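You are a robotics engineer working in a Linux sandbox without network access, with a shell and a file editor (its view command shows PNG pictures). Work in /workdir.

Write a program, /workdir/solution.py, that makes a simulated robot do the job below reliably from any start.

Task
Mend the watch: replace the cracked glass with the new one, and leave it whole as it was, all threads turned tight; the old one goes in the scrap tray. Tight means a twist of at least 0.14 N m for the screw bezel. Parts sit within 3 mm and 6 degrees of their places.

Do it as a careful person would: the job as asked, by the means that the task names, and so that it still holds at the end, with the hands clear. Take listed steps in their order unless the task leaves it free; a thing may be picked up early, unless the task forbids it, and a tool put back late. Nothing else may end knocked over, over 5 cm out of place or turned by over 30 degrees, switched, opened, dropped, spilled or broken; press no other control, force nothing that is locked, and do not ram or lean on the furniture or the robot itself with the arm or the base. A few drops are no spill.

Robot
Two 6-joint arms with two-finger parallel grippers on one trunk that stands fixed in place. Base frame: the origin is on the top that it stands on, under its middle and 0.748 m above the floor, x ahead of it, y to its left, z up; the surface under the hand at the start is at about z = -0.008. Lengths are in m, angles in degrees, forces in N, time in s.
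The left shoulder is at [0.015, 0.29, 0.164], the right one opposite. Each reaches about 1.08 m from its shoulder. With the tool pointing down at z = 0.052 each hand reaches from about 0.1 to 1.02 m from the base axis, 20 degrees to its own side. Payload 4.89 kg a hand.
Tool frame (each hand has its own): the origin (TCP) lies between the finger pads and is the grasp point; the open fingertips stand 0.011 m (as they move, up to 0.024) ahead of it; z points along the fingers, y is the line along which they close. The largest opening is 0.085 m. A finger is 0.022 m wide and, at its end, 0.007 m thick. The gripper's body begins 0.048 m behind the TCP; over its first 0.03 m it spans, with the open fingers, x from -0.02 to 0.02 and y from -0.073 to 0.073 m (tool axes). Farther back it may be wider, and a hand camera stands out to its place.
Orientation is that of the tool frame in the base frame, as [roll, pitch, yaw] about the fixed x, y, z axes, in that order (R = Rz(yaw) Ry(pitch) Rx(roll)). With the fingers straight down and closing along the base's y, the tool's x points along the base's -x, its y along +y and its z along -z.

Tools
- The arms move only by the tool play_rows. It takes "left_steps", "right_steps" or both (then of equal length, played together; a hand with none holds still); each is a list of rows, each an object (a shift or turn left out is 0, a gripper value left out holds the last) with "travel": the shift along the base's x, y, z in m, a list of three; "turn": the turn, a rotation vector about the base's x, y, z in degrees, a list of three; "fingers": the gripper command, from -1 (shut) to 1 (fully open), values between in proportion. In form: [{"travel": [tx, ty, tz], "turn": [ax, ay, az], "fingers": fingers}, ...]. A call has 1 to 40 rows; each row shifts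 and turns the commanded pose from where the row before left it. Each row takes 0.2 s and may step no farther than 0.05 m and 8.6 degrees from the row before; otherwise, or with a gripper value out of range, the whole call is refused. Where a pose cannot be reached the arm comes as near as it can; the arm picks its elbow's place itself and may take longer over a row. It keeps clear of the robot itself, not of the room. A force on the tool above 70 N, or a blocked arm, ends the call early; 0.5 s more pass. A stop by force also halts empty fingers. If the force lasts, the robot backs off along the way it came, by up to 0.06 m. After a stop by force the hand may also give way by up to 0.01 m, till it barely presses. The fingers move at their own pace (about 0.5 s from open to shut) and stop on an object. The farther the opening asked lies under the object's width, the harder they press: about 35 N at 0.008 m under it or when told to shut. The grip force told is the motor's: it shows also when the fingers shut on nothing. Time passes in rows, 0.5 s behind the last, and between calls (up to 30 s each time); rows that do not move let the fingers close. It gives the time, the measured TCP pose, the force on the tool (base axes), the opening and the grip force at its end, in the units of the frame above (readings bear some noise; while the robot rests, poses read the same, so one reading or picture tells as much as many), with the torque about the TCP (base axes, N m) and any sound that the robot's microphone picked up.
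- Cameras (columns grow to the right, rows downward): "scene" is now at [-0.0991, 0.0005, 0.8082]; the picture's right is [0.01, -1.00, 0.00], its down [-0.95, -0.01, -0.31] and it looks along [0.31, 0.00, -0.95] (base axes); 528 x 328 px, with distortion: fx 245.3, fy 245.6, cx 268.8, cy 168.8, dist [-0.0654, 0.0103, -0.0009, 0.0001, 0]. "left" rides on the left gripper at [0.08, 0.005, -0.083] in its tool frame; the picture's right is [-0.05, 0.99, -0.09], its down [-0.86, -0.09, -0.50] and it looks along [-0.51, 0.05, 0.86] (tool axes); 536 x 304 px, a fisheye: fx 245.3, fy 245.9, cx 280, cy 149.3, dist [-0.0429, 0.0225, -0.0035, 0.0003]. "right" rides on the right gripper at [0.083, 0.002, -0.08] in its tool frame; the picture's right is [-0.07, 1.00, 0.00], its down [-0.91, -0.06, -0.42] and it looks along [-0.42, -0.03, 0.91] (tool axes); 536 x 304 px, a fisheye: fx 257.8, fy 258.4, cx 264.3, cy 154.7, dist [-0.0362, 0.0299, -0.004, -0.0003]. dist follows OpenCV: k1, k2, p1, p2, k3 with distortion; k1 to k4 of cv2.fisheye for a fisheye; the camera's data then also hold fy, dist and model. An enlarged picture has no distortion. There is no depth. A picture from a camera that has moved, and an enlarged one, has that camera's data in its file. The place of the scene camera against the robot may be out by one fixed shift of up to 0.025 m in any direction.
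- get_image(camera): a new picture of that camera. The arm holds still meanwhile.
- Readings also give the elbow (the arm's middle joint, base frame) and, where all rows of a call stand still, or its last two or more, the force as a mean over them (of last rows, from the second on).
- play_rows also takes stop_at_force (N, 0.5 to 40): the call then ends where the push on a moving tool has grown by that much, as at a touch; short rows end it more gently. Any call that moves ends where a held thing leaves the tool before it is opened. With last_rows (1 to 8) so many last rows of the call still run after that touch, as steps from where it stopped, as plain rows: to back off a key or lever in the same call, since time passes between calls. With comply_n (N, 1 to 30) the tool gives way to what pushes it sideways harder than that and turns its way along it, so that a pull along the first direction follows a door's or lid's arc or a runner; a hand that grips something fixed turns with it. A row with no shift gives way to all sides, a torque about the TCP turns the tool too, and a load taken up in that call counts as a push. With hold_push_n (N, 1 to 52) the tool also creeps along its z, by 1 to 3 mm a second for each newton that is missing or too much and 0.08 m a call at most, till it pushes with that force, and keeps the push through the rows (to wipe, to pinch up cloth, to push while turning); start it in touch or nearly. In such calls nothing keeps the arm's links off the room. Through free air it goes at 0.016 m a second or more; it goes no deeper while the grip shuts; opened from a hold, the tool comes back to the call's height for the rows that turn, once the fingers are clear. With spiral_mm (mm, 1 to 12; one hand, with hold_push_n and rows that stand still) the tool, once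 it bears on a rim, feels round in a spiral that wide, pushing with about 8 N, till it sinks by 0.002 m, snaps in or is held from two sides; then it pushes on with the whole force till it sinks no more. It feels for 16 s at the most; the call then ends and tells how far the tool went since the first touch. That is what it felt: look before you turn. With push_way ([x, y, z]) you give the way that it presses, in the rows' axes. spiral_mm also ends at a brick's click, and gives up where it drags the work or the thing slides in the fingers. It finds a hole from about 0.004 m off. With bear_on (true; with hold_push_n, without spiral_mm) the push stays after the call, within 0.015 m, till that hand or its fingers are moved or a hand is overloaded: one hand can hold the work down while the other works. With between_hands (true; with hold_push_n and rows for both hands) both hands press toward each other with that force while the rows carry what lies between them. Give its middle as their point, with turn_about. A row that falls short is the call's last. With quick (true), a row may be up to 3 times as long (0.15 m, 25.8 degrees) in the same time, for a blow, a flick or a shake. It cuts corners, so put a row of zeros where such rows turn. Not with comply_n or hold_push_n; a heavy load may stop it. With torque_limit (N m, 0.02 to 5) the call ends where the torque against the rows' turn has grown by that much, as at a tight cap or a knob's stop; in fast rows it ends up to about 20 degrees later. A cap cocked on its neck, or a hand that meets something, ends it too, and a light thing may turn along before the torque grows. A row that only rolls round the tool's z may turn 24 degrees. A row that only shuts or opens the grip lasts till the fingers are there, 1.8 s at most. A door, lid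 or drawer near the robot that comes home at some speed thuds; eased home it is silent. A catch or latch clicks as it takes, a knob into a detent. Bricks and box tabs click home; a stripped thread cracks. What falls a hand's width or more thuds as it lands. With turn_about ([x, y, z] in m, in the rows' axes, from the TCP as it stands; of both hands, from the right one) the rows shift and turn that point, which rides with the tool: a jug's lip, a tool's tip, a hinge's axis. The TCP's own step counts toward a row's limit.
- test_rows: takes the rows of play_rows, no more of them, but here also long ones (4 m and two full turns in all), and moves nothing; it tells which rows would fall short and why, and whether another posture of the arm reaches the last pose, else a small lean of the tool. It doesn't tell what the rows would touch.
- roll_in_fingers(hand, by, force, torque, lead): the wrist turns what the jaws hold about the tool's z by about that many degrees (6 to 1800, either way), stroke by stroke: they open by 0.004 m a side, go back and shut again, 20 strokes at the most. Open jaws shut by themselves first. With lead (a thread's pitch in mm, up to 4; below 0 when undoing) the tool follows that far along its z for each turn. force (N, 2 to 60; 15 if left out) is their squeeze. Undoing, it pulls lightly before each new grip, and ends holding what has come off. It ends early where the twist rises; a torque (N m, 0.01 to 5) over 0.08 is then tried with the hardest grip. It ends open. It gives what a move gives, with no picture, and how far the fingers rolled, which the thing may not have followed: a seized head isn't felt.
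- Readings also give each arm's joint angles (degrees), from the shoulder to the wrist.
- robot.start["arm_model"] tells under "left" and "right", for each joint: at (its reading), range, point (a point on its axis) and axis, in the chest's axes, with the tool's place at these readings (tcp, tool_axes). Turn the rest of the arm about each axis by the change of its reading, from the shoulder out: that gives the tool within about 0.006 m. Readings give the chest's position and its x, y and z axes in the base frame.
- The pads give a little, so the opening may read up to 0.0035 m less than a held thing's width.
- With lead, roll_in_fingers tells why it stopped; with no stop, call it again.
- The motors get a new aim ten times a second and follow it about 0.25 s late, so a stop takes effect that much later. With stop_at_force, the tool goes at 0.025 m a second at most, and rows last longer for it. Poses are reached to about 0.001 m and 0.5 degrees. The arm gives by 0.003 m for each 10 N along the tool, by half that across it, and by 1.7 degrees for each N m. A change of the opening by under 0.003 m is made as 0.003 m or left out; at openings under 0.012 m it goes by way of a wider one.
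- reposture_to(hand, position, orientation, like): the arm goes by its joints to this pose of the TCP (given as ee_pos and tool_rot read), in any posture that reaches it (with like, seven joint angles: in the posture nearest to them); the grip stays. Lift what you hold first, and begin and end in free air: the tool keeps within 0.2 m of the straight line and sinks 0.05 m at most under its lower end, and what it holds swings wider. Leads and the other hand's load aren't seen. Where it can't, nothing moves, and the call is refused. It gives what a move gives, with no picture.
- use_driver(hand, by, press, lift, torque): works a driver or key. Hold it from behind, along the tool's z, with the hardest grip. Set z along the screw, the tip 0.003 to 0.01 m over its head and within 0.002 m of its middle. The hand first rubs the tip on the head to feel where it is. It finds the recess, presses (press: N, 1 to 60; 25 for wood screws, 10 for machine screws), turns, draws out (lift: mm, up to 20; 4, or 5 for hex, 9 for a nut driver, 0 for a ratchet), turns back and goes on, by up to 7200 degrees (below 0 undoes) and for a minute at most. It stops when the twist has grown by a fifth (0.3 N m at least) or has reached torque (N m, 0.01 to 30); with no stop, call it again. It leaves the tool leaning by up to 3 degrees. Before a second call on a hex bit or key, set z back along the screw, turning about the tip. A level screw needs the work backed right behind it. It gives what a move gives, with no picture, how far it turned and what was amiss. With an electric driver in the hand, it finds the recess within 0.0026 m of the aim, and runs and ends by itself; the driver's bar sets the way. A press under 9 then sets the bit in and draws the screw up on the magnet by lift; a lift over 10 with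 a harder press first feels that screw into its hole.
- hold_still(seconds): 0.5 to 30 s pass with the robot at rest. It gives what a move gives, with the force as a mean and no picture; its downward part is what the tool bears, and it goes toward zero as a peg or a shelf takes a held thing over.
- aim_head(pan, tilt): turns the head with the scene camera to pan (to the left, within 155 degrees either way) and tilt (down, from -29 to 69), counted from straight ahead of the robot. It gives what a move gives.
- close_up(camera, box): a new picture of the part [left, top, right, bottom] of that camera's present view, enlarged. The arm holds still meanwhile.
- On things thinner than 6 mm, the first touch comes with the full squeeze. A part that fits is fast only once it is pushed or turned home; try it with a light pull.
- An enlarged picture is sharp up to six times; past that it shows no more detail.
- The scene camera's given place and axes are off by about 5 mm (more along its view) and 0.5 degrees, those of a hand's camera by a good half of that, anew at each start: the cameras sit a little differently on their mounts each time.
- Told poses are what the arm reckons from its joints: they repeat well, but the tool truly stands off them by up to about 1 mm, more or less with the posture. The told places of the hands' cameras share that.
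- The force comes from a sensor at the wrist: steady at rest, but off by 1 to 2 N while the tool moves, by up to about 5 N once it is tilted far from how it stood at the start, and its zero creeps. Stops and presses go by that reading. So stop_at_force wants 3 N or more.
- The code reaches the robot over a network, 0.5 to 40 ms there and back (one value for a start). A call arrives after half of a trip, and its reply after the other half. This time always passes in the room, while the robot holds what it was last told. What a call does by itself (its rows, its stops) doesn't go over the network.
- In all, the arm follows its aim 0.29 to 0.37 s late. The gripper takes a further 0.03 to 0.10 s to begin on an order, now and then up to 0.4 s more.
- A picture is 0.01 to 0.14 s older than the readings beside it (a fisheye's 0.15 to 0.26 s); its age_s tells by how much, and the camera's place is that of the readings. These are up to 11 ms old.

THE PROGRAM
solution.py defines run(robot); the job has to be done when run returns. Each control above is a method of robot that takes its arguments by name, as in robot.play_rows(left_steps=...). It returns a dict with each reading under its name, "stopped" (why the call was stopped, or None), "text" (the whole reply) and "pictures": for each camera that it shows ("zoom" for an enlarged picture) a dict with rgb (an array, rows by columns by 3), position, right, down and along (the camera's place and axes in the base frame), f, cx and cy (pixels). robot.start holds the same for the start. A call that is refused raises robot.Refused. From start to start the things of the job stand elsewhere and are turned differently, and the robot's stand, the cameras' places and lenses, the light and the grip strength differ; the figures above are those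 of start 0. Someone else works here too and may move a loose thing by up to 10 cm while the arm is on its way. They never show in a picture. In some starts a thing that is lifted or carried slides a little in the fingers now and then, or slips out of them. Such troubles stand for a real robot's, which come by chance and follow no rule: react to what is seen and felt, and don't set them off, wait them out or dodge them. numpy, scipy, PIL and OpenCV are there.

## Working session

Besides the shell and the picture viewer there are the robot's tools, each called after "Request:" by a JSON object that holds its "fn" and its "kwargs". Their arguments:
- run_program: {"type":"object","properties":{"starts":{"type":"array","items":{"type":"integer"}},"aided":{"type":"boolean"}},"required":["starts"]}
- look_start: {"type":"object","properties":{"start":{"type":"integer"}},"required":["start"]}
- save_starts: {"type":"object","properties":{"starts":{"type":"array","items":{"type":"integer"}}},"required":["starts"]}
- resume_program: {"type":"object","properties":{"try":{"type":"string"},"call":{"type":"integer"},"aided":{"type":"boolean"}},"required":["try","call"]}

Start 0 reads:
clock: 0.0
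left_ee_pos: [0.5511, 0.1073, 0.3052]
left_tool_rot: [-179.9, -0.2, -179.9]
left_force: [0.1, 0.0, 0.0]
left_ft_torque: [0.0, 0.01, 0.0]
left_opening: 0.0852
left_finger_force: 0.0
left_joint angles: [19.1, 10.4, 0.0, 84.7, 94.9, 89.9, 19.2]
left_elbow: [0.1301, 0.3881, 0.5819]
right_ee_pos: [0.5282, -0.3068, 0.2667]
right_tool_rot: [179.9, 0.1, 180.0]
right_force: [-0.1, 0.1, 0.1]
right_ft_torque: [-0.02, -0.02, 0.0]
right_opening: 0.0852
right_finger_force: 0.1
right_joint angles: [-2.6, -2.9, 0.0, 104.7, 101.8, 89.9, -2.6]
right_elbow: [0.0389, -0.4121, 0.5881]
chest position: [-0.0001, -0.0001, 0.164]
chest axes: [[1.0, -0.0001, 0.0], [0.0001, 1.0, 0.0], [0.0, 0.0, 1.0]]
head pan, tilt: [0.5, 71.8]
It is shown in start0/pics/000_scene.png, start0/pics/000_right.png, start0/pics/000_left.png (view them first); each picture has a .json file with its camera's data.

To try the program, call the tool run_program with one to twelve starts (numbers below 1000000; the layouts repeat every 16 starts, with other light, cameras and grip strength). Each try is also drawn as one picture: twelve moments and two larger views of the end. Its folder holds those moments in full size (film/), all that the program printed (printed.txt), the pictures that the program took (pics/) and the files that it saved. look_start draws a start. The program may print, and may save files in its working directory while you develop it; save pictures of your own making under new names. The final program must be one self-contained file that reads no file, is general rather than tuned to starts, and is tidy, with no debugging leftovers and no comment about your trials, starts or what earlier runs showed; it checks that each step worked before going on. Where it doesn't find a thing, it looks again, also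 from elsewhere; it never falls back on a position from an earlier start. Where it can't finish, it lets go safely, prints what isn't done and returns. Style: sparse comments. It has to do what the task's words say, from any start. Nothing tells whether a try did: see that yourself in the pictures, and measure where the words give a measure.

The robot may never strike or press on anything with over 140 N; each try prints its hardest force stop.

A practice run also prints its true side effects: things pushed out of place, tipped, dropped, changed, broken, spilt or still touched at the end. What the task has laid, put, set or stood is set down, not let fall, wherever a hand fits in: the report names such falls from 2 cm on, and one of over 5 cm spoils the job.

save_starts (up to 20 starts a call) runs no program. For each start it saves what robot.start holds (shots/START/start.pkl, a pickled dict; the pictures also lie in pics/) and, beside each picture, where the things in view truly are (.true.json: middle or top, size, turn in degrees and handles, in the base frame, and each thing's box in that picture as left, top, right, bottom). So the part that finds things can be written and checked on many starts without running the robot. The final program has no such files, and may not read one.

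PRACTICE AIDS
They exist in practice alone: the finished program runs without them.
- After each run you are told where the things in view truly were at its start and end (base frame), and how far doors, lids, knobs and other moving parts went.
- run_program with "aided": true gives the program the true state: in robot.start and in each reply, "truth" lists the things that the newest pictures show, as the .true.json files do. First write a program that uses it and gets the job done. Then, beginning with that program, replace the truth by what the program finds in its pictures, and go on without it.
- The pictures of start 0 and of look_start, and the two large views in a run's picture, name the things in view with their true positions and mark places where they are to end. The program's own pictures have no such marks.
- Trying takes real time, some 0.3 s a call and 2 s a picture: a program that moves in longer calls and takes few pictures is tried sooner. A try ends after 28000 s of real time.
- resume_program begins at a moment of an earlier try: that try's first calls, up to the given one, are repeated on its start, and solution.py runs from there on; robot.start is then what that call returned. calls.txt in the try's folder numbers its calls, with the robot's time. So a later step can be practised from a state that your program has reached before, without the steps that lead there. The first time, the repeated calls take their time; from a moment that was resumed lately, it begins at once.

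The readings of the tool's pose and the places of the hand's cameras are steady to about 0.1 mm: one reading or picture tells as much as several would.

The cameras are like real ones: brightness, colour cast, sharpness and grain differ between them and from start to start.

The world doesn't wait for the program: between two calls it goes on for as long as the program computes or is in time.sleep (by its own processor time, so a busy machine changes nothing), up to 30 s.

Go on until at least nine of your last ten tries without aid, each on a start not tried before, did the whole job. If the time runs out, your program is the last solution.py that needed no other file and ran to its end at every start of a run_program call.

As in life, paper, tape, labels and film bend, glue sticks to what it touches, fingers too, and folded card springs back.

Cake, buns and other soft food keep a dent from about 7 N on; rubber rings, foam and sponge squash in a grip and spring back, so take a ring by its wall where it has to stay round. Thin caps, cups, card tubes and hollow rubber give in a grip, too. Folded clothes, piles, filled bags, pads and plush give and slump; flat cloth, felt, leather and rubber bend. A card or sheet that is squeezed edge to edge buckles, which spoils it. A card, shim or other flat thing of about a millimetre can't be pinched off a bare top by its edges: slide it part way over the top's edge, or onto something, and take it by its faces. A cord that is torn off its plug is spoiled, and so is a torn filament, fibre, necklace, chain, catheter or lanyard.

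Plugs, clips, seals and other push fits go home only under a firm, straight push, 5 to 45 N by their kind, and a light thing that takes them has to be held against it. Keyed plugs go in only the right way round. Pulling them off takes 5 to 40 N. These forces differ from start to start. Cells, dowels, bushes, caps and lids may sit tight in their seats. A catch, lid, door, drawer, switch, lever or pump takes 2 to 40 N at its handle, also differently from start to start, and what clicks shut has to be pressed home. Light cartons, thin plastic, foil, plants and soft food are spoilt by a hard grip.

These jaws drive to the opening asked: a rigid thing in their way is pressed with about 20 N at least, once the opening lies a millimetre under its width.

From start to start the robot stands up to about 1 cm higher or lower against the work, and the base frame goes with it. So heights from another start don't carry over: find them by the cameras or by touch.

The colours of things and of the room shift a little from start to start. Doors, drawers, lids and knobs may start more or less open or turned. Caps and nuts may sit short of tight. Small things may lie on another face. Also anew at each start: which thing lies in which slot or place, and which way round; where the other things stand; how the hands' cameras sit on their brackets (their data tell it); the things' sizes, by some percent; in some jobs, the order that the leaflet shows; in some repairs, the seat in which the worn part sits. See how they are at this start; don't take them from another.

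```bash
cd /workdir; ls -laR . | head -50; for f in start0/pics/*.json; do echo $f; cat $f; echo; done
```

```text
.:
total 16
drwxr-xr-x  4 agent agent 4096 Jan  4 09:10 .
drwxr-xr-x 22 root  root  4096 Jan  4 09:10 ..
drwxr-xr-x  2 agent agent 4096 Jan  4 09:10 pics
drwxr-xr-x  3 agent agent 4096 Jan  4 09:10 start0

./pics:
total 8
drwxr-xr-x 2 agent agent 4096 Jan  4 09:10 .
drwxr-xr-x 4 agent agent 4096 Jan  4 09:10 ..

./start0:
total 12
drwxr-xr-x 3 agent agent 4096 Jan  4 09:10 .
drwxr-xr-x 4 agent agent 4096 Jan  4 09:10 ..
drwxr-xr-x 2 agent agent 4096 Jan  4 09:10 pics

./start0/pics:
total 600
drwxr-xr-x 2 agent agent   4096 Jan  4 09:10 .
drwxr-xr-x 3 agent agent   4096 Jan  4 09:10 ..
-rw-r--r-- 1 agent agent    272 Jan  1  1970 000_left.json
-rw-r--r-- 1 agent agent 183951 Jan  1  1970 000_left.png
-rw-r--r-- 1 agent agent    276 Jan  1  1970 000_right.json
-rw-r--r-- 1 agent agent 188342 Jan  1  1970 000_right.png
-rw-r--r-- 1 agent agent    275 Jan  1  1970 000_scene.json
-rw-r--r-- 1 agent agent 219951 Jan  1  1970 000_scene.png
start0/pics/000_left.json
{"position": [0.471, 0.112, 0.3896], "right": [0.0532, 0.9944, 0.0911], "down": [0.8624, -0.0917, 0.4979], "along": [0.5035, 0.052, -0.8624], "f": 245.3, "cx": 280.0, "cy": 149.3, "fy": 245.9, "dist": [-0.0429, 0.0225, -0.0035, 0.0003], "model": "fisheye", "age_s": 0.194}
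start0/pics/000_right.json
{"position": [0.4454, -0.3042, 0.3465], "right": [0.0688, 0.9976, 0.0073], "down": [0.9062, -0.0655, 0.4176], "along": [0.4172, -0.0221, -0.9085], "f": 257.8, "cx": 264.3, "cy": 154.7, "fy": 258.4, "dist": [-0.0362, 0.0299, -0.004, -0.0003], "model": "fisheye", "age_s": 0.24}
start0/pics/000_scene.json
{"position": [-0.0991, 0.0005, 0.8082], "right": [0.0078, -1.0, 0.0], "down": [-0.9497, -0.0074, -0.3131], "along": [0.3131, 0.0024, -0.9497], "f": 245.3, "cx": 268.8, "cy": 168.8, "fy": 245.6, "dist": [-0.0654, 0.0103, -0.0009, 0.0001, 0], "model": "radial", "age_s": 0.037}
```

View /workdir/start0/pics/000_scene.png

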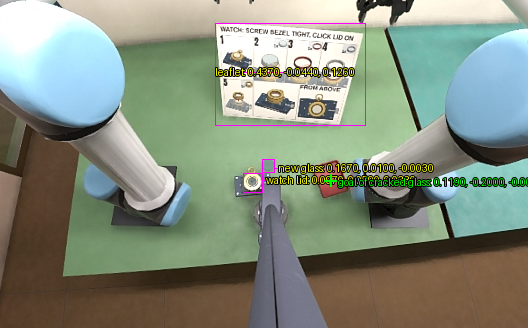

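View /workdir/start0/pics/000_right.png

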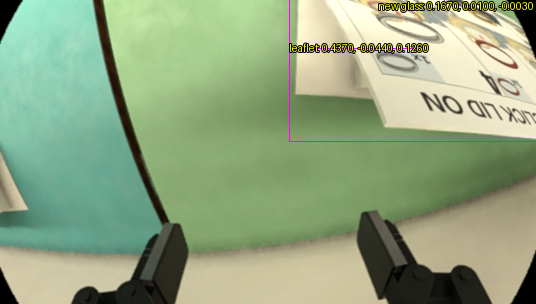

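View /workdir/start0/pics/000_left.png

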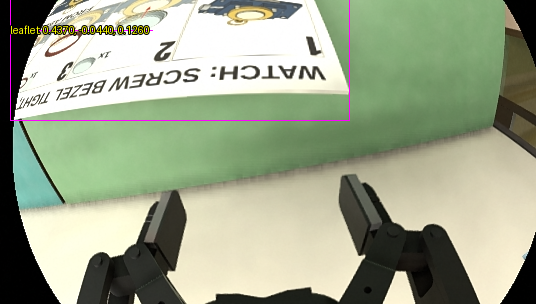

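Request:
{"fn": "save_starts", "kwargs": {"starts": [0,1,2,3,4,5,6,7,8,9,10,11,12,13,14,15]}}

```text
shots/0: start.pkl, pics/000_scene.true.json, pics/000_right.true.json, pics/000_left.true.json
shots/1: start.pkl, pics/000_scene.true.json, pics/000_right.true.json, pics/000_left.true.json
shots/2: start.pkl, pics/000_scene.true.json, pics/000_right.true.json, pics/000_left.true.json
shots/3: start.pkl, pics/000_scene.true.json, pics/000_right.true.json, pics/000_left.true.json
shots/4: start.pkl, pics/000_scene.true.json, pics/000_right.true.json, pics/000_left.true.json
shots/5: start.pkl, pics/000_scene.true.json, pics/000_right.true.json, pics/000_left.true.json
shots/6: start.pkl, pics/000_scene.true.json, pics/000_right.true.json, pics/000_left.true.json
shots/7: start.pkl, pics/000_scene.true.json, pics/000_right.true.json, pics/000_left.true.json
shots/8: start.pkl, pics/000_scene.true.json, pics/000_right.true.json, pics/000_left.true.json
shots/9: start.pkl, pics/000_scene.true.json, pics/000_right.true.json, pics/000_left.true.json
shots/10: start.pkl, pics/000_scene.true.json, pics/000_right.true.json, pics/000_left.true.json
shots/11: start.pkl, pics/000_scene.true.json, pics/000_right.true.json, pics/000_left.true.json
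shots/12: start.pkl, pics/000_scene.true.json, pics/000_right.true.json, pics/000_left.true.json
shots/13: start.pkl, pics/000_scene.true.json, pics/000_right.true.json, pics/000_left.true.json
shots/14: start.pkl, pics/000_scene.true.json, pics/000_right.true.json, pics/000_left.true.json
shots/15: start.pkl, pics/000_scene.true.json, pics/000_right.true.json, pics/000_left.true.json
```

Request:
{"fn": "look_start", "kwargs": {"start": 1}}

```text
clock: 0.0
left_ee_pos: [0.541, 0.4558, 0.2891]
left_tool_rot: [180.0, 0.0, -180.0]
left_force: [-0.3, -0.1, 0.0]
left_ft_torque: [0.01, -0.04, -0.01]
left_opening: 0.0851
left_finger_force: 0.0
left_joint angles: [-20.4, -3.3, 0.0, 101.7, 98.4, 90.0, -20.4]
left_elbow: [0.0401, 0.405, 0.588]
right_ee_pos: [0.5598, -0.0364, 0.3324]
right_tool_rot: [-180.0, 0.0, 180.0]
right_force: [0.1, -0.2, 0.1]
right_ft_torque: [0.03, 0.01, -0.01]
right_opening: 0.0851
right_finger_force: 0.0
right_joint angles: [25.2, 16.9, 0.0, 72.6, 89.5, 90.0, 25.2]
right_elbow: [0.1691, -0.361, 0.5712]
chest position: [0.0003, 0.0001, 0.1639]
chest axes: [[1.0, 0.0, 0.0], [0.0, 1.0, 0.0], [0.0, 0.0, 1.0]]
head pan, tilt: [-24.3, 68.8]
pictures: runs/002_start1/pics/000_scene.png, runs/002_start1/pics/000_right.png, runs/002_start1/pics/000_left.png
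```

```bash
cd /workdir; cat shots/0/pics/*.true.json; echo; python3 -c "
import pickle
d=pickle.load(open('shots/0/start.pkl','rb'))
for k,v in d.items():
    if k!='pictures': print(k,':',v)
    else:
        for c,p in v.items(): print(c,{a:(b if a!='rgb' else b.shape) for a,b in p.items()})
"; nproc; free -g; python3 -V; pip list 2>/dev/null
```

```text
{"time_s": 0.0, "things": [{"name": "new glass", "centre": [0.167, 0.01, -0.003], "size": [0.044, 0.044, 0.011], "yaw": -59.0, "tilt": 0, "foot_top_z": [-0.008, 0.003]}, {"name": "watch lid", "centre": [0.097, 0.059, 0.033], "size": [0.056, 0.056, 0.014], "yaw": -84.0, "tilt": 0, "foot_top_z": [0.027, 0.04]}, {"name": "scrap tray", "top": [0.119, -0.2, -0.005], "size": [0.104, 0.085], "yaw": -163.0}, {"name": "leaflet", "centre": [0.437, -0.044, 0.126], "size": [0.426, 0.195, 0.269], "yaw": -95.0, "tilt": 0, "foot_top_z": [-0.008, 0.261], "box": [10, -54, 349, 120]}]}{"time_s": 0.0, "things": [{"name": "new glass", "centre": [0.167, 0.01, -0.003], "size": [0.044, 0.044, 0.011], "yaw": -59.0, "tilt": 0, "foot_top_z": [-0.008, 0.003], "box": [427, -106, 462, -80]}, {"name": "watch lid", "centre": [0.097, 0.059, 0.033], "size": [0.056, 0.056, 0.014], "yaw": -84.0, "tilt": 0, "foot_top_z": [0.027, 0.04]}, {"name": "scrap tray", "top": [0.119, -0.2, -0.005], "size": [0.104, 0.085], "yaw": -163.0}, {"name": "leaflet", "centre": [0.437, -0.044, 0.126], "size": [0.426, 0.195, 0.269], "yaw": -95.0, "tilt": 0, "foot_top_z": [-0.008, 0.261], "box": [289, -43, 555, 141]}]}{"time_s": 0.0, "things": [{"name": "new glass", "centre": [0.167, 0.01, -0.003], "size": [0.044, 0.044, 0.011], "yaw": -59.0, "tilt": 0, "foot_top_z": [-0.008, 0.003], "box": [262, 159, 274, 172]}, {"name": "watch lid", "centre": [0.097, 0.059, 0.033], "size":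 [0.056, 0.056, 0.014], "yaw": -84.0, "tilt": 0, "foot_top_z": [0.027, 0.04], "box": [243, 173, 262, 192]}, {"name": "scrap tray", "top": [0.119, -0.2, -0.005], "size": [0.104, 0.085], "yaw": -163.0}, {"name": "leaflet", "centre": [0.437, -0.044, 0.126], "size": [0.426, 0.195, 0.269], "yaw": -95.0, "tilt": 0, "foot_top_z": [-0.008, 0.261], "box": [215, 23, 365, 125]}]}
stopped : None
text : clock: 0.0
left_ee_pos: [0.5511, 0.1073, 0.3052]
left_tool_rot: [-179.9, -0.2, -179.9]
left_force: [0.1, 0.0, 0.0]
left_ft_torque: [0.0, 0.01, 0.0]
left_opening: 0.0852
left_finger_force: 0.0
left_joint angles: [19.1, 10.4, 0.0, 84.7, 94.9, 89.9, 19.2]
left_elbow: [0.1301, 0.3881, 0.5819]
right_ee_pos: [0.5282, -0.3068, 0.2667]
right_tool_rot: [179.9, 0.1, 180.0]
right_force: [-0.1, 0.1, 0.1]
right_ft_torque: [-0.02, -0.02, 0.0]
right_opening: 0.0852
right_finger_force: 0.1
right_joint angles: [-2.6, -2.9, 0.0, 104.7, 101.8, 89.9, -2.6]
right_elbow: [0.0389, -0.4121, 0.5881]
chest position: [-0.0001, -0.0001, 0.164]
chest axes: [[1.0, -0.0001, 0.0], [0.0001, 1.0, 0.0], [0.0, 0.0, 1.0]]
head pan, tilt: [0.5, 71.8]
clock : 0.0
left_ee_pos : [0.5511, 0.1073, 0.3052]
left_tool_rot : [-179.9, -0.2, -179.9]
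left_force : [0.1, 0.0, 0.0]
left_ft_torque : [0.0, 0.01, 0.0]
left_opening : 0.0852
left_finger_force : 0.0
left_joint angles : [19.1, 10.4, 0.0, 84.7, 94.9, 89.9, 19.2]
left_elbow : [0.1301, 0.3881, 0.5819]
right_ee_pos : [0.5282, -0.3068, 0.2667]
right_tool_rot : [179.9, 0.1, 180.0]
right_force : [-0.1, 0.1, 0.1]
right_ft_torque : [-0.02, -0.02, 0.0]
right_opening : 0.0852
right_finger_force : 0.1
right_joint angles : [-2.6, -2.9, 0.0, 104.7, 101.8, 89.9, -2.6]
right_elbow : [0.0389, -0.4121, 0.5881]
chest position : [-0.0001, -0.0001, 0.164]
chest axes : [[1.0, -0.0001, 0.0], [0.0001, 1.0, 0.0], [0.0, 0.0, 1.0]]
head pan, tilt : [0.5, 71.8]
scene {'position': array([-9.910e-02,  5.000e-04,  8.082e-01]), 'right': array([ 0.0078, -1.    ,  0.    ]), 'down': array([-0.9497, -0.0074, -0.3131]), 'along': array([ 0.3131,  0.0024, -0.9497]), 'f': 245.3, 'cx': 268.8, 'cy': 168.8, 'fy': 245.6, 'dist': array([-0.0654,  0.0103, -0.0009,  0.0001,  0.    ]), 'model': 'radial', 'age_s': 0.037, 'rgb': (328, 528, 3)}
right {'position': array([ 0.4454, -0.3042,  0.3465]), 'right': array([0.0688, 0.9976, 0.0073]), 'down': array([ 0.9062, -0.0655,  0.4176]), 'along': array([ 0.4172, -0.0221, -0.9085]), 'f': 257.8, 'cx': 264.3, 'cy': 154.7, 'fy': 258.4, 'dist': array([-0.0362,  0.0299, -0.004 , -0.0003]), 'model': 'fisheye', 'age_s': 0.24, 'rgb': (304, 536, 3)}
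left {'position': array([0.471 , 0.112 , 0.3896]), 'right': array([0.0532, 0.9944, 0.0911]), 'down': array([ 0.8624, -0.0917,  0.4979]), 'along': array([ 0.5035,  0.052 , -0.8624]), 'f': 245.3, 'cx': 280.0, 'cy': 149.3, 'fy': 245.9, 'dist': array([-0.0429,  0.0225, -0.0035,  0.0003]), 'model': 'fisheye', 'age_s': 0.194, 'rgb': (304, 536, 3)}
arm_model : {'left': {'at': [19.14, 10.38, 0.01, 84.66, 94.9, 89.88, 19.21], 'range': [[-170.0, 170.0], [-95.0, 112.0], [0.0, 0.0], [2.0, 164.0], [-66.0, 273.0], [-170.0, 170.0], [-175.0, 175.0]], 'point': [[0.06, 0.42, 0.0], [0.0148, 0.2896, 0.0], [0.0148, 0.2896, 0.0], [0.13, 0.3883, 0.4181], [0.4989, 0.2603, 0.3836], [0.4573, 0.1403, 0.3836], [0.5515, 0.1074, 0.2834]], 'axis': [[0.0, 0.0, -1.0], [0.3279, 0.9447, 0.0], [0.0, 0.0, 0.0], [0.3279, 0.9447, 0.0], [-0.3279, -0.9447, 0.0], [0.9447, -0.3279, -0.0024], [0.003, 0.0012, 1.0]], 'slides': [False, False, False, False, False, False, False], 'tcp': [0.551, 0.1072, 0.1414], 'tool_axes': [[-1.0, -0.0013, 0.003], [-0.0013, 1.0, -0.0012], [-0.003, -0.0012, -1.0]]}, 'right': {'at': [-2.6, -2.92, 0.0, 104.68, 101.84, 89.9, -2.59], 'range': [[-170.0, 170.0], [-95.0, 112.0], [0.0, 0.0], [2.0, 164.0], [-66.0, 273.0], [-170.0, 170.0], [-175.0, 175.0]], 'point': [[0.06, -0.42, 0.0], [0.0663, -0.2821, 0.0], [0.0663, -0.2821, 0.0], [0.0387, -0.412, 0.4245], [0.4221, -0.4295, 0.3445], [0.4279, -0.3026, 0.3445], [0.5279, -0.307, 0.2447]], 'axis': [[0.0, 0.0, 1.0], [0.0454, 0.999, 0.0], [0.0, 0.0, 0.0], [0.0454, 0.999, 0.0], [-0.0454, -0.999, 0.0], [-0.999, 0.0454, -0.0012], [0.0013, 0.0017, -1.0]], 'slides': [False, False, False, False, False, False, False], 'tcp': [0.5281, -0.3067, 0.1026], 'tool_axes': [[-1.0, 0.0002, -0.0013], [0.0002, 1.0, 0.0017], [0.0013, 0.0017, -1.0]]}}
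2
               total        used        free      shared  buff/cache   available
Mem:               3           0           3           0           0           3
Swap:              0           0           0
Python 3.13.15
```

View /workdir/runs/002_start1/pics/000_scene.png

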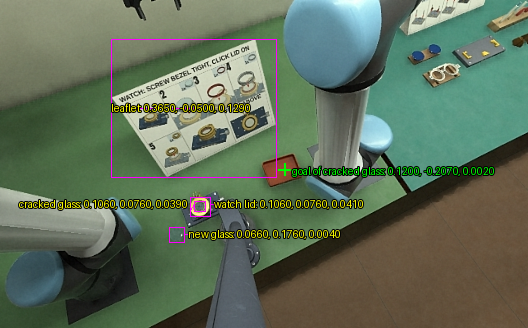

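```bash
cd /workdir; python3 -c "
import json,glob,pickle
for s in range(16):
    th={}
    for f in glob.glob(f'shots/{s}/pics/*.true.json'):
        for t in json.load(open(f))['things']:
            t.pop('box',None); th[t['name']]=t
    d=pickle.load(open(f'shots/{s}/start.pkl','rb'))
    print('==',s,d['left_ee_pos'],d['right_ee_pos'],d['head pan, tilt'], d['pictures']['scene']['position'], [ (p['rgb'].shape, p['f']) for p in d['pictures'].values()])
    for n,t in th.items(): print('   ',t)
"
python3 -c "
from PIL import Image
ims=[Image.open(f'/workdir/shots/{s}/pics/000_scene.png') for s in range(16)]
W=max(i.width for i in ims);H=max(i.height for i in ims)
for k in range(2):
    m=Image.new('RGB',(W*3,H*3))
    for j,i in enumerate(ims[k*8:k*8+8]): m.paste(i,((j%3)*W,(j//3)*H))
    m.save(f'/workdir/pics/mont{k}.png')
"
```

```text
== 0 [0.5511, 0.1073, 0.3052] [0.5282, -0.3068, 0.2667] [0.5, 71.8] [-9.910e-02  5.000e-04  8.082e-01] [((328, 528, 3), 245.3), ((304, 536, 3), 257.8), ((304, 536, 3), 245.3)]
    {'name': 'new glass', 'centre': [0.167, 0.01, -0.003], 'size': [0.044, 0.044, 0.011], 'yaw': -59.0, 'tilt': 0, 'foot_top_z': [-0.008, 0.003]}
    {'name': 'watch lid', 'centre': [0.097, 0.059, 0.033], 'size': [0.056, 0.056, 0.014], 'yaw': -84.0, 'tilt': 0, 'foot_top_z': [0.027, 0.04]}
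    {'name': 'scrap tray', 'top': [0.119, -0.2, -0.005], 'size': [0.104, 0.085], 'yaw': -163.0}
    {'name': 'leaflet', 'centre': [0.437, -0.044, 0.126], 'size': [0.426, 0.195, 0.269], 'yaw': -95.0, 'tilt': 0, 'foot_top_z': [-0.008, 0.261]}
== 1 [0.541, 0.4558, 0.2891] [0.5598, -0.0364, 0.3324] [-24.3, 68.8] [-0.0996 -0.0273  0.8115] [((328, 528, 3), 252.8), ((304, 536, 3), 246.0), ((304, 536, 3), 236.8)]
    {'name': 'new glass', 'centre': [0.066, 0.176, 0.004], 'size': [0.045, 0.045, 0.011], 'yaw': -165.0, 'tilt': 0, 'foot_top_z': [-0.002, 0.01]}
    {'name': 'watch lid', 'centre': [0.106, 0.076, 0.041], 'size': [0.057, 0.057, 0.014], 'yaw': -89.0, 'tilt': 0, 'foot_top_z': [0.034, 0.048]}
    {'name': 'cracked glass', 'centre': [0.106, 0.076, 0.039], 'size': [0.045, 0.045, 0.011], 'yaw': -89.0, 'tilt': 0, 'foot_top_z': [0.034, 0.045]}
    {'name': 'scrap tray', 'top': [0.12, -0.207, 0.002], 'size': [0.106, 0.079], 'yaw': -96.0}
    {'name': 'leaflet', 'centre': [0.365, -0.05, 0.129], 'size': [0.415, 0.19, 0.262], 'yaw': -86.0, 'tilt': 0, 'foot_top_z': [-0.002, 0.26]}
== 2 [0.4912, 0.2708, 0.3268] [0.5528, -0.276, 0.3352] [-20.0, 62.3] [-0.0875 -0.0264  0.8196] [((328, 528, 3), 251.2), ((304, 536, 3), 236.8), ((304, 536, 3), 253.2)]
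    {'name': 'new glass', 'centre': [0.11, -0.012, 0.005], 'size': [0.043, 0.043, 0.011], 'yaw': 168.0, 'tilt': 0, 'foot_top_z': [-0.001, 0.01]}
    {'name': 'sealing ring', 'centre': [0.164, 0.111, 0.038], 'size': [0.044, 0.044, 0.006], 'yaw': -88.0, 'tilt': 0, 'foot_top_z': [0.035, 0.041]}
    {'name': 'watch lid', 'centre': [0.164, 0.111, 0.04], 'size': [0.055, 0.055, 0.014], 'yaw': -88.0, 'tilt': 0, 'foot_top_z': [0.033, 0.047]}
    {'name': 'cracked glass', 'centre': [0.164, 0.111, 0.039], 'size': [0.043, 0.043, 0.011], 'yaw': -88.0, 'tilt': 0, 'foot_top_z': [0.033, 0.044]}
    {'name': 'scrap tray', 'top': [0.184, -0.187, 0.003], 'size': [0.103, 0.087], 'yaw': -105.0}
    {'name': 'leaflet', 'centre': [0.432, 0.18, 0.138], 'size': [0.438, 0.201, 0.277], 'yaw': -105.0, 'tilt': 0, 'foot_top_z': [-0.001, 0.276]}
== 3 [0.549, 0.4324, 0.3038] [0.5526, -0.0947, 0.2729] [-22.6, 62.5] [-0.0889 -0.0296  0.8194] [((328, 528, 3), 242.7), ((304, 536, 3), 253.5), ((304, 536, 3), 245.9)]
    {'name': 'new glass', 'centre': [0.274, -0.037, -0.004], 'size': [0.044, 0.044, 0.011], 'yaw': 148.0, 'tilt': 0, 'foot_top_z': [-0.01, 0.001]}
    {'name': 'watch lid', 'centre': [0.165, 0.156, 0.031], 'size': [0.055, 0.055, 0.014], 'yaw': -88.0, 'tilt': 0, 'foot_top_z': [0.025, 0.038]}
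    {'name': 'cracked glass', 'centre': [0.165, 0.156, 0.03], 'size': [0.044, 0.044, 0.011], 'yaw': -88.0, 'tilt': 0, 'foot_top_z': [0.024, 0.036]}
    {'name': 'scrap tray', 'top': [0.191, -0.131, -0.006], 'size': [0.109, 0.088], 'yaw': -82.0}
    {'name': 'leaflet', 'centre': [0.524, 0.114, 0.133], 'size': [0.452, 0.207, 0.285], 'yaw': -73.0, 'tilt': 0, 'foot_top_z': [-0.01, 0.275]}
== 4 [0.6479, 0.4021, 0.3103] [0.5411, -0.1482, 0.3262] [-2.9, 58.6] [-0.077  -0.0043  0.8249] [((328, 528, 3), 289.4), ((304, 536, 3), 240.7), ((304, 536, 3), 252.6)]
    {'name': 'new glass', 'centre': [0.21, 0.168, -0.001], 'size': [0.048, 0.048, 0.012], 'yaw': -158.0, 'tilt': 0, 'foot_top_z': [-0.007, 0.005]}
    {'name': 'sealing ring', 'centre': [0.191, 0.055, 0.035], 'size': [0.049, 0.049, 0.006], 'yaw': -95.0, 'tilt': 0, 'foot_top_z': [0.032, 0.038]}
    {'name': 'watch lid', 'centre': [0.191, 0.055, 0.038], 'size': [0.061, 0.061, 0.015], 'yaw': -95.0, 'tilt': 0, 'foot_top_z': [0.031, 0.046]}
    {'name': 'cracked glass', 'centre': [0.191, 0.055, 0.037], 'size': [0.048, 0.048, 0.012], 'yaw': -95.0, 'tilt': 0, 'foot_top_z': [0.03, 0.043]}
    {'name': 'scrap tray', 'top': [0.167, -0.139, -0.003], 'size': [0.099, 0.081], 'yaw': 146.0}
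    {'name': 'leaflet', 'centre': [0.452, -0.083, 0.136], 'size': [0.454, 0.208, 0.287], 'yaw': -81.0, 'tilt': 0, 'foot_top_z': [-0.007, 0.28]}
== 5 [0.5071, 0.3448, 0.3086] [0.6334, -0.1462, 0.262] [5.1, 63.6] [-0.0853  0.0066  0.8179] [((328, 528, 3), 234.3), ((304, 536, 3), 249.3), ((304, 536, 3), 241.8)]
    {'name': 'new glass', 'centre': [0.267, 0.049, -0.001], 'size': [0.043, 0.043, 0.011], 'yaw': 111.0, 'tilt': 0, 'foot_top_z': [-0.006, 0.005]}
    {'name': 'watch lid', 'centre': [0.163, 0.142, 0.034], 'size': [0.054, 0.054, 0.013], 'yaw': -84.0, 'tilt': 0, 'foot_top_z': [0.028, 0.041]}
    {'name': 'cracked glass', 'centre': [0.163, 0.142, 0.033], 'size': [0.043, 0.043, 0.011], 'yaw': -84.0, 'tilt': 0, 'foot_top_z': [0.028, 0.038]}
    {'name': 'scrap tray', 'top': [0.216, -0.125, -0.002], 'size': [0.108, 0.077], 'yaw': -84.0}
    {'name': 'leaflet', 'centre': [0.437, 0.209, 0.135], 'size': [0.445, 0.204, 0.281], 'yaw': -80.0, 'tilt': 0, 'foot_top_z': [-0.006, 0.275]}
== 6 [0.4305, 0.4841, 0.3068] [0.4747, -0.0002, 0.2547] [-18.0, 71.8] [-0.1021 -0.0187  0.8082] [((328, 528, 3), 299.7), ((304, 536, 3), 233.0), ((304, 536, 3), 239.7)]
    {'name': 'new glass', 'centre': [0.165, 0.071, 0.006], 'size': [0.045, 0.045, 0.011], 'yaw': -9.0, 'tilt': 0, 'foot_top_z': [0.0, 0.011]}
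    {'name': 'sealing ring', 'centre': [0.094, 0.115, 0.04], 'size': [0.046, 0.046, 0.006], 'yaw': -97.0, 'tilt': 0, 'foot_top_z': [0.037, 0.043]}
    {'name': 'watch lid', 'centre': [0.094, 0.115, 0.042], 'size': [0.057, 0.057, 0.014], 'yaw': -97.0, 'tilt': 0, 'foot_top_z': [0.035, 0.049]}
    {'name': 'cracked glass', 'centre': [0.094, 0.115, 0.041], 'size': [0.045, 0.045, 0.011], 'yaw': -97.0, 'tilt': 0, 'foot_top_z': [0.035, 0.046]}
    {'name': 'scrap tray', 'top': [0.115, -0.11, 0.004], 'size': [0.097, 0.087], 'yaw': 30.0}
    {'name': 'leaflet', 'centre': [0.38, 0.096, 0.136], 'size': [0.43, 0.197, 0.272], 'yaw': -108.0, 'tilt': 0, 'foot_top_z': [0.0, 0.272]}
== 7 [0.4938, 0.3333, 0.2939] [0.537, -0.1634, 0.2943] [0.2, 59.4] [-7.810e-02  3.000e-04  8.237e-01] [((328, 528, 3), 277.2), ((304, 536, 3), 223.5), ((304, 536, 3), 251.6)]
    {'name': 'new glass', 'centre': [0.193, -0.049, -0.004], 'size': [0.046, 0.046, 0.012], 'yaw': 57.0, 'tilt': 0, 'foot_top_z': [-0.01, 0.002]}
    {'name': 'sealing ring', 'centre': [0.191, 0.141, 0.031], 'size': [0.047, 0.047, 0.006], 'yaw': -95.0, 'tilt': 0, 'foot_top_z': [0.028, 0.034]}
    {'name': 'watch lid', 'centre': [0.191, 0.141, 0.034], 'size': [0.058, 0.058, 0.014], 'yaw': -95.0, 'tilt': 0, 'foot_top_z': [0.027, 0.041]}
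    {'name': 'cracked glass', 'centre': [0.191, 0.141, 0.032], 'size': [0.046, 0.046, 0.012], 'yaw': -95.0, 'tilt': 0, 'foot_top_z': [0.027, 0.038]}
    {'name': 'scrap tray', 'top': [0.187, -0.146, -0.006], 'size': [0.096, 0.085], 'yaw': -89.0}
    {'name': 'leaflet', 'centre': [0.435, 0.088, 0.117], 'size': [0.399, 0.183, 0.252], 'yaw': -85.0, 'tilt': 0, 'foot_top_z': [-0.01, 0.243]}
== 8 [0.4946, 0.3418, 0.2516] [0.594, -0.0608, 0.2845] [13.0, 71.7] [-0.1006  0.0137  0.8083] [((328, 528, 3), 264.4), ((304, 536, 3), 263.5), ((304, 536, 3), 253.9)]
    {'name': 'new glass', 'centre': [0.137, 0.003, -0.001], 'size': [0.047, 0.047, 0.012], 'yaw': 32.0, 'tilt': 0, 'foot_top_z': [-0.006, 0.005]}
    {'name': 'watch lid', 'centre': [0.136, 0.148, 0.038], 'size': [0.06, 0.06, 0.015], 'yaw': -84.0, 'tilt': 0, 'foot_top_z': [0.031, 0.045]}
    {'name': 'cracked glass', 'centre': [0.136, 0.148, 0.037], 'size': [0.047, 0.047, 0.012], 'yaw': -84.0, 'tilt': 0, 'foot_top_z': [0.031, 0.043]}
    {'name': 'scrap tray', 'top': [0.178, -0.148, -0.002], 'size': [0.1, 0.078], 'yaw': -93.0}
    {'name': 'leaflet', 'centre': [0.416, 0.049, 0.116], 'size': [0.389, 0.178, 0.245], 'yaw': -69.0, 'tilt': 0, 'foot_top_z': [-0.006, 0.239]}
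== 9 [0.4835, 0.2839, 0.2932] [0.5883, -0.1867, 0.3141] [14.1, 71.7] [-0.1008  0.015   0.8084] [((328, 528, 3), 246.6), ((304, 536, 3), 236.2), ((304, 536, 3), 236.3)]
    {'name': 'new glass', 'centre': [0.284, -0.009, -0.004], 'size': [0.047, 0.047, 0.012], 'yaw': -99.0, 'tilt': 0, 'foot_top_z': [-0.01, 0.002]}
    {'name': 'sealing ring', 'centre': [0.196, 0.131, 0.031], 'size': [0.048, 0.048, 0.006], 'yaw': -97.0, 'tilt': 0, 'foot_top_z': [0.028, 0.035]}
    {'name': 'watch lid', 'centre': [0.196, 0.131, 0.034], 'size': [0.059, 0.059, 0.015], 'yaw': -97.0, 'tilt': 0, 'foot_top_z': [0.027, 0.042]}
    {'name': 'cracked glass', 'centre': [0.196, 0.131, 0.033], 'size': [0.047, 0.047, 0.012], 'yaw': -97.0, 'tilt': 0, 'foot_top_z': [0.027, 0.039]}
    {'name': 'scrap tray', 'top': [0.17, -0.138, -0.006], 'size': [0.102, 0.089], 'yaw': -92.0}
    {'name': 'leaflet', 'centre': [0.551, -0.034, 0.134], 'size': [0.454, 0.208, 0.287], 'yaw': -90.0, 'tilt': 0, 'foot_top_z': [-0.01, 0.277]}
== 10 [0.4889, 0.2755, 0.3487] [0.5513, -0.1041, 0.3362] [-9.0, 71.7] [-0.0997 -0.0095  0.8084] [((328, 528, 3), 218.7), ((304, 536, 3), 250.5), ((304, 536, 3), 259.3)]
    {'name': 'new glass', 'centre': [0.194, 0.026, 0.0], 'size': [0.046, 0.046, 0.012], 'yaw': 10.0, 'tilt': 0, 'foot_top_z': [-0.006, 0.006]}
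    {'name': 'sealing ring', 'centre': [0.154, 0.125, 0.035], 'size': [0.047, 0.047, 0.006], 'yaw': -92.0, 'tilt': 0, 'foot_top_z': [0.032, 0.038]}
    {'name': 'watch lid', 'centre': [0.154, 0.125, 0.037], 'size': [0.058, 0.058, 0.014], 'yaw': -92.0, 'tilt': 0, 'foot_top_z': [0.03, 0.045]}
    {'name': 'cracked glass', 'centre': [0.154, 0.125, 0.036], 'size': [0.046, 0.046, 0.012], 'yaw': -92.0, 'tilt': 0, 'foot_top_z': [0.03, 0.042]}
    {'name': 'scrap tray', 'top': [0.12, -0.18, -0.001], 'size': [0.102, 0.084], 'yaw': -109.0}
    {'name': 'leaflet', 'centre': [0.481, 0.082, 0.135], 'size': [0.445, 0.204, 0.281], 'yaw': -88.0, 'tilt': 0, 'foot_top_z': [-0.006, 0.275]}
== 11 [0.6466, 0.3921, 0.296] [0.5406, -0.1498, 0.3306] [43.1, 68.8] [-0.1116  0.0453  0.8116] [((328, 528, 3), 273.6), ((304, 536, 3), 253.8), ((304, 536, 3), 231.1)]
    {'name': 'new glass', 'centre': [0.257, 0.044, 0.004], 'size': [0.043, 0.043, 0.011], 'yaw': 126.0, 'tilt': 0, 'foot_top_z': [-0.002, 0.009]}
    {'name': 'sealing ring', 'centre': [0.204, -0.07, 0.036], 'size': [0.043, 0.043, 0.006], 'yaw': 97.0, 'tilt': 0, 'foot_top_z': [0.033, 0.039]}
    {'name': 'watch lid', 'centre': [0.204, -0.07, 0.038], 'size': [0.054, 0.054, 0.013], 'yaw': 97.0, 'tilt': 0, 'foot_top_z': [0.032, 0.045]}
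    {'name': 'cracked glass', 'centre': [0.204, -0.07, 0.037], 'size': [0.043, 0.043, 0.011], 'yaw': 97.0, 'tilt': 0, 'foot_top_z': [0.032, 0.042]}
    {'name': 'scrap tray', 'top': [0.163, 0.232, 0.002], 'size': [0.108, 0.089], 'yaw': 91.0}
== 12 [0.5019, 0.2491, 0.3292] [0.6531, -0.2296, 0.2785] [-16.6, 66.7] [-0.093  -0.0199  0.8141] [((328, 528, 3), 238.4), ((304, 536, 3), 247.7), ((304, 536, 3), 237.0)]
    {'name': 'new glass', 'centre': [0.262, -0.004, 0.005], 'size': [0.043, 0.043, 0.011], 'yaw': 3.0, 'tilt': 0, 'foot_top_z': [0.0, 0.011]}
    {'name': 'watch lid', 'centre': [0.167, 0.115, 0.041], 'size': [0.054, 0.054, 0.014], 'yaw': -94.0, 'tilt': 0, 'foot_top_z': [0.034, 0.047]}
    {'name': 'cracked glass', 'centre': [0.167, 0.115, 0.039], 'size': [0.043, 0.043, 0.011], 'yaw': -94.0, 'tilt': 0, 'foot_top_z': [0.034, 0.045]}
    {'name': 'scrap tray', 'top': [0.168, -0.169, 0.004], 'size': [0.105, 0.085], 'yaw': -103.0}
    {'name': 'leaflet', 'centre': [0.454, 0.018, 0.123], 'size': [0.391, 0.179, 0.247], 'yaw': -78.0, 'tilt': 0, 'foot_top_z': [0.0, 0.247]}
== 13 [0.5605, -0.0284, 0.3313] [0.4226, -0.5011, 0.2672] [-21.8, 70.3] [-0.101  -0.0237  0.8098] [((328, 528, 3), 251.5), ((304, 536, 3), 257.5), ((304, 536, 3), 246.7)]
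    {'name': 'new glass', 'centre': [0.048, -0.165, 0.001], 'size': [0.044, 0.044, 0.011], 'yaw': -107.0, 'tilt': 0, 'foot_top_z': [-0.005, 0.006]}
    {'name': 'sealing ring', 'centre': [0.159, 0.021, 0.034], 'size': [0.044, 0.044, 0.006], 'yaw': -95.0, 'tilt': 0, 'foot_top_z': [0.031, 0.037]}
    {'name': 'watch lid', 'centre': [0.159, 0.021, 0.036], 'size': [0.055, 0.055, 0.014], 'yaw': -95.0, 'tilt': 0, 'foot_top_z': [0.03, 0.043]}
    {'name': 'cracked glass', 'centre': [0.159, 0.021, 0.035], 'size': [0.044, 0.044, 0.011], 'yaw': -95.0, 'tilt': 0, 'foot_top_z': [0.029, 0.04]}
    {'name': 'scrap tray', 'top': [0.213, -0.192, -0.001], 'size': [0.103, 0.077], 'yaw': -17.0}
    {'name': 'leaflet', 'centre': [0.469, -0.042, 0.125], 'size': [0.41, 0.188, 0.259], 'yaw': -102.0, 'tilt': 0, 'foot_top_z': [-0.005, 0.254]}
== 14 [0.5971, 0.355, 0.3007] [0.5426, -0.145, 0.2884] [-1.5, 64.3] [-0.0861 -0.002   0.8171] [((328, 528, 3), 285.2), ((304, 536, 3), 237.3), ((304, 536, 3), 242.1)]
    {'name': 'new glass', 'centre': [0.267, 0.08, -0.003], 'size': [0.048, 0.048, 0.012], 'yaw': 27.0, 'tilt': 0, 'foot_top_z': [-0.009, 0.003]}
    {'name': 'watch lid', 'centre': [0.178, 0.11, 0.036], 'size': [0.061, 0.061, 0.015], 'yaw': -83.0, 'tilt': 0, 'foot_top_z': [0.028, 0.044]}
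    {'name': 'cracked glass', 'centre': [0.178, 0.11, 0.034], 'size': [0.048, 0.048, 0.012], 'yaw': -83.0, 'tilt': 0, 'foot_top_z': [0.028, 0.041]}
    {'name': 'scrap tray', 'centre': [0.226, -0.166, 0.0], 'size': [0.109, 0.096, 0.018], 'yaw': -95.0, 'tilt': 0, 'foot_top_z': [-0.009, 0.009]}
    {'name': 'leaflet', 'centre': [0.499, 0.137, 0.129], 'size': [0.439, 0.201, 0.277], 'yaw': -64.0, 'tilt': 0, 'foot_top_z': [-0.009, 0.268]}
== 15 [0.5466, 0.4154, 0.3019] [0.5497, -0.1134, 0.3292] [-12.1, 58.0] [-0.0779 -0.0176  0.8257] [((328, 528, 3), 243.4), ((304, 536, 3), 232.5), ((304, 536, 3), 245.6)]
    {'name': 'new glass', 'centre': [0.203, 0.007, -0.003], 'size': [0.044, 0.044, 0.011], 'yaw': -141.0, 'tilt': 0, 'foot_top_z': [-0.009, 0.002]}
    {'name': 'sealing ring', 'centre': [0.164, 0.117, 0.03], 'size': [0.044, 0.044, 0.006], 'yaw': -95.0, 'tilt': 0, 'foot_top_z': [0.027, 0.033]}
    {'name': 'watch lid', 'centre': [0.164, 0.117, 0.032], 'size': [0.055, 0.055, 0.014], 'yaw': -95.0, 'tilt': 0, 'foot_top_z': [0.026, 0.039]}
    {'name': 'cracked glass', 'centre': [0.164, 0.117, 0.031], 'size': [0.044, 0.044, 0.011], 'yaw': -95.0, 'tilt': 0, 'foot_top_z': [0.025, 0.036]}
    {'name': 'scrap tray', 'top': [0.118, -0.126, -0.005], 'size': [0.105, 0.082], 'yaw': -104.0}
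    {'name': 'leaflet', 'centre': [0.458, 0.074, 0.118], 'size': [0.401, 0.184, 0.254], 'yaw': -85.0, 'tilt': 0, 'foot_top_z': [-0.009, 0.245]}
```

View /workdir/pics/mont0.png

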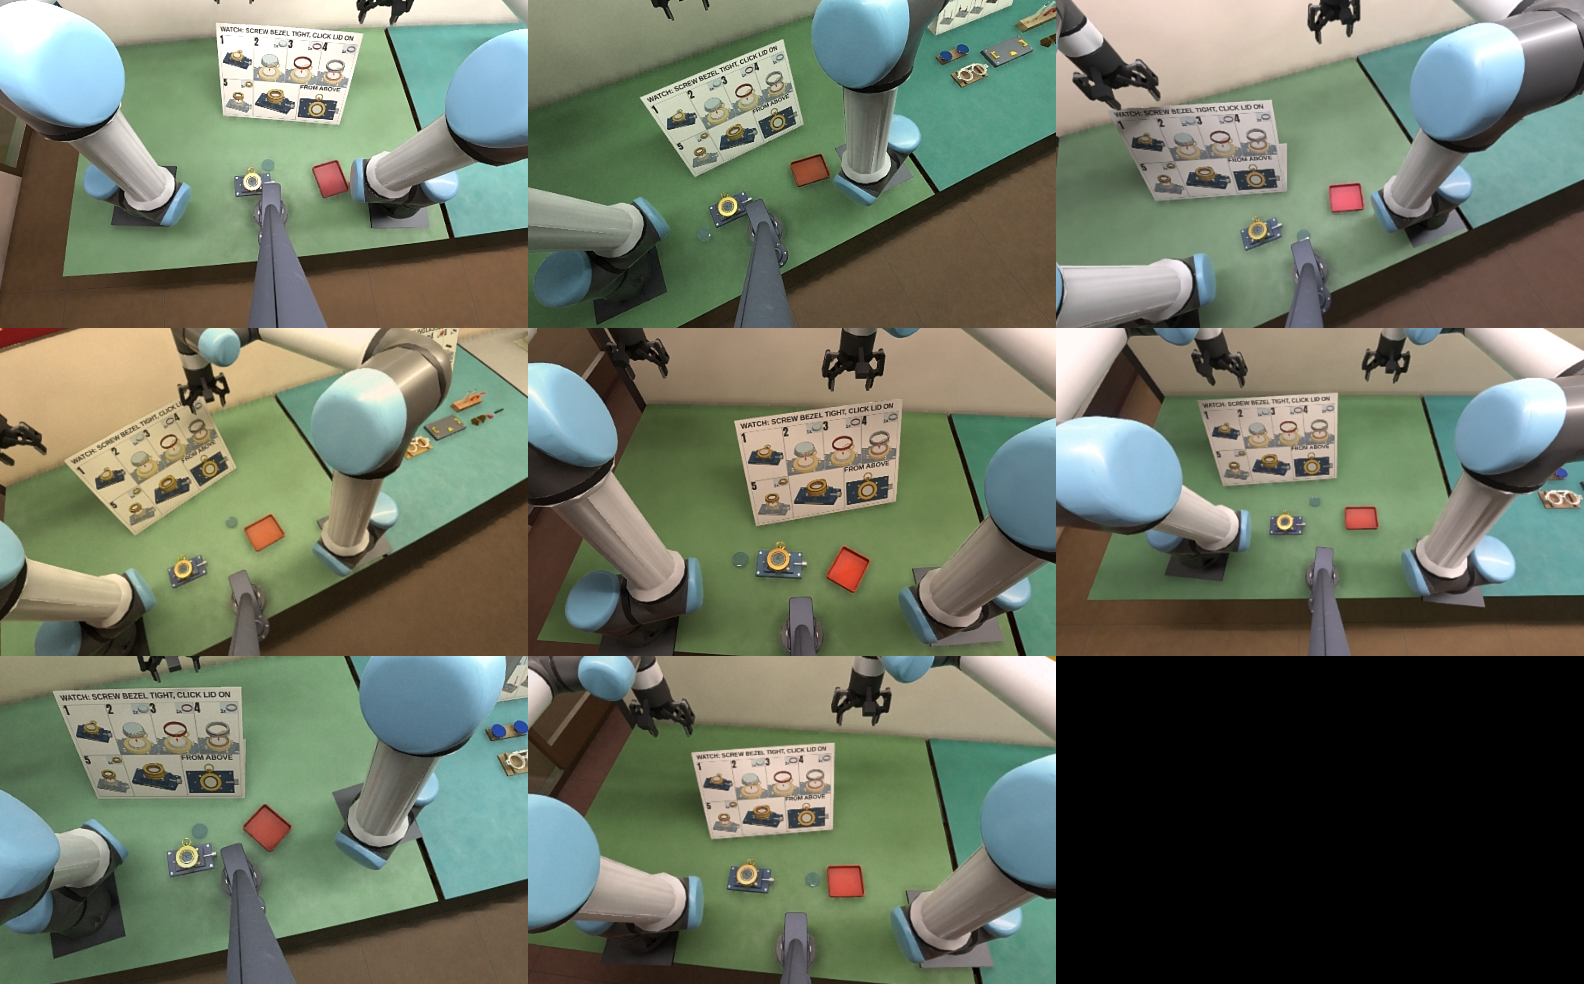

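View /workdir/pics/mont1.png

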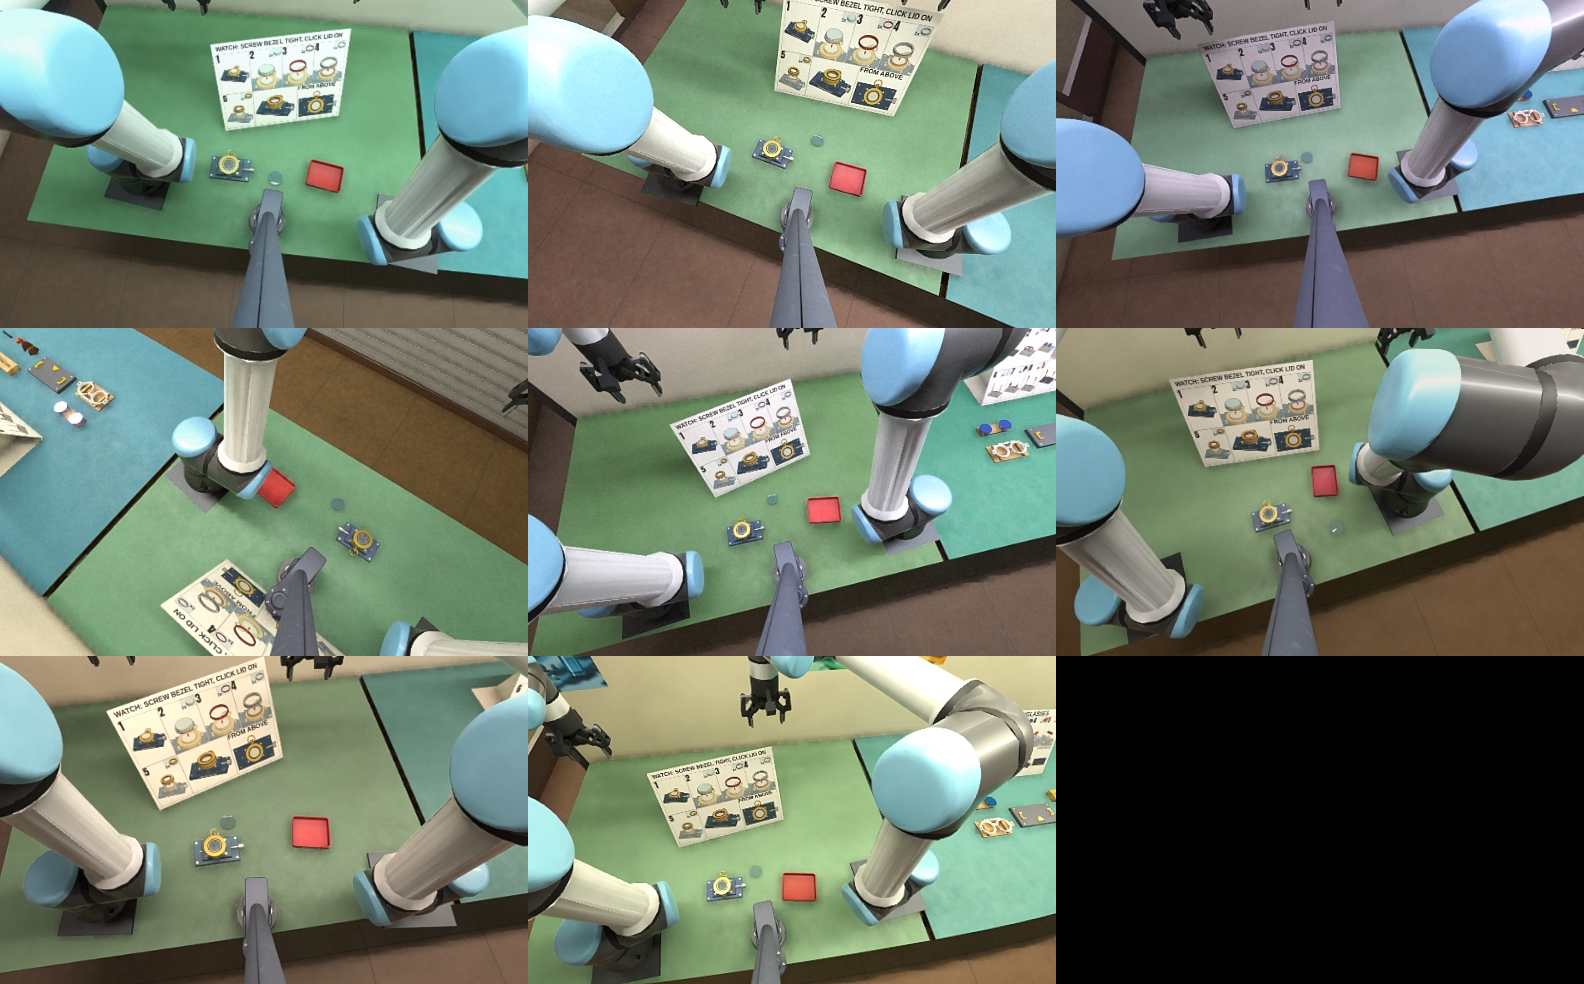

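```bash
cd /workdir; cat > solution.py <<'EOF'
import numpy as np
from PIL import Image
def run(robot):
    tr=robot.start['truth']
    print(tr)
    def cu(box,name):
        r=robot.close_up(camera='scene',box=[int(b) for b in box])
        p=r['pictures']['zoom']
        print(name,{k:(v if k!='rgb' else v.shape) for k,v in p.items()}, r.keys())
        print(r.get('truth'))
    cu([205,65,380,200],'leaf')
    cu([210,85,300,150],'l1')
    cu([285,75,375,145],'l2')
    cu([215,135,305,200],'l3')
    cu([285,125,375,190],'l4')
    cu([220,205,290,260],'w')
    cu([195,215,235,245],'g')
    print(robot.hold_still(seconds=0.5)['text'])
    print([m for m in dir(robot) if not m.startswith('_')])
EOF
```

```text
(no output)
```

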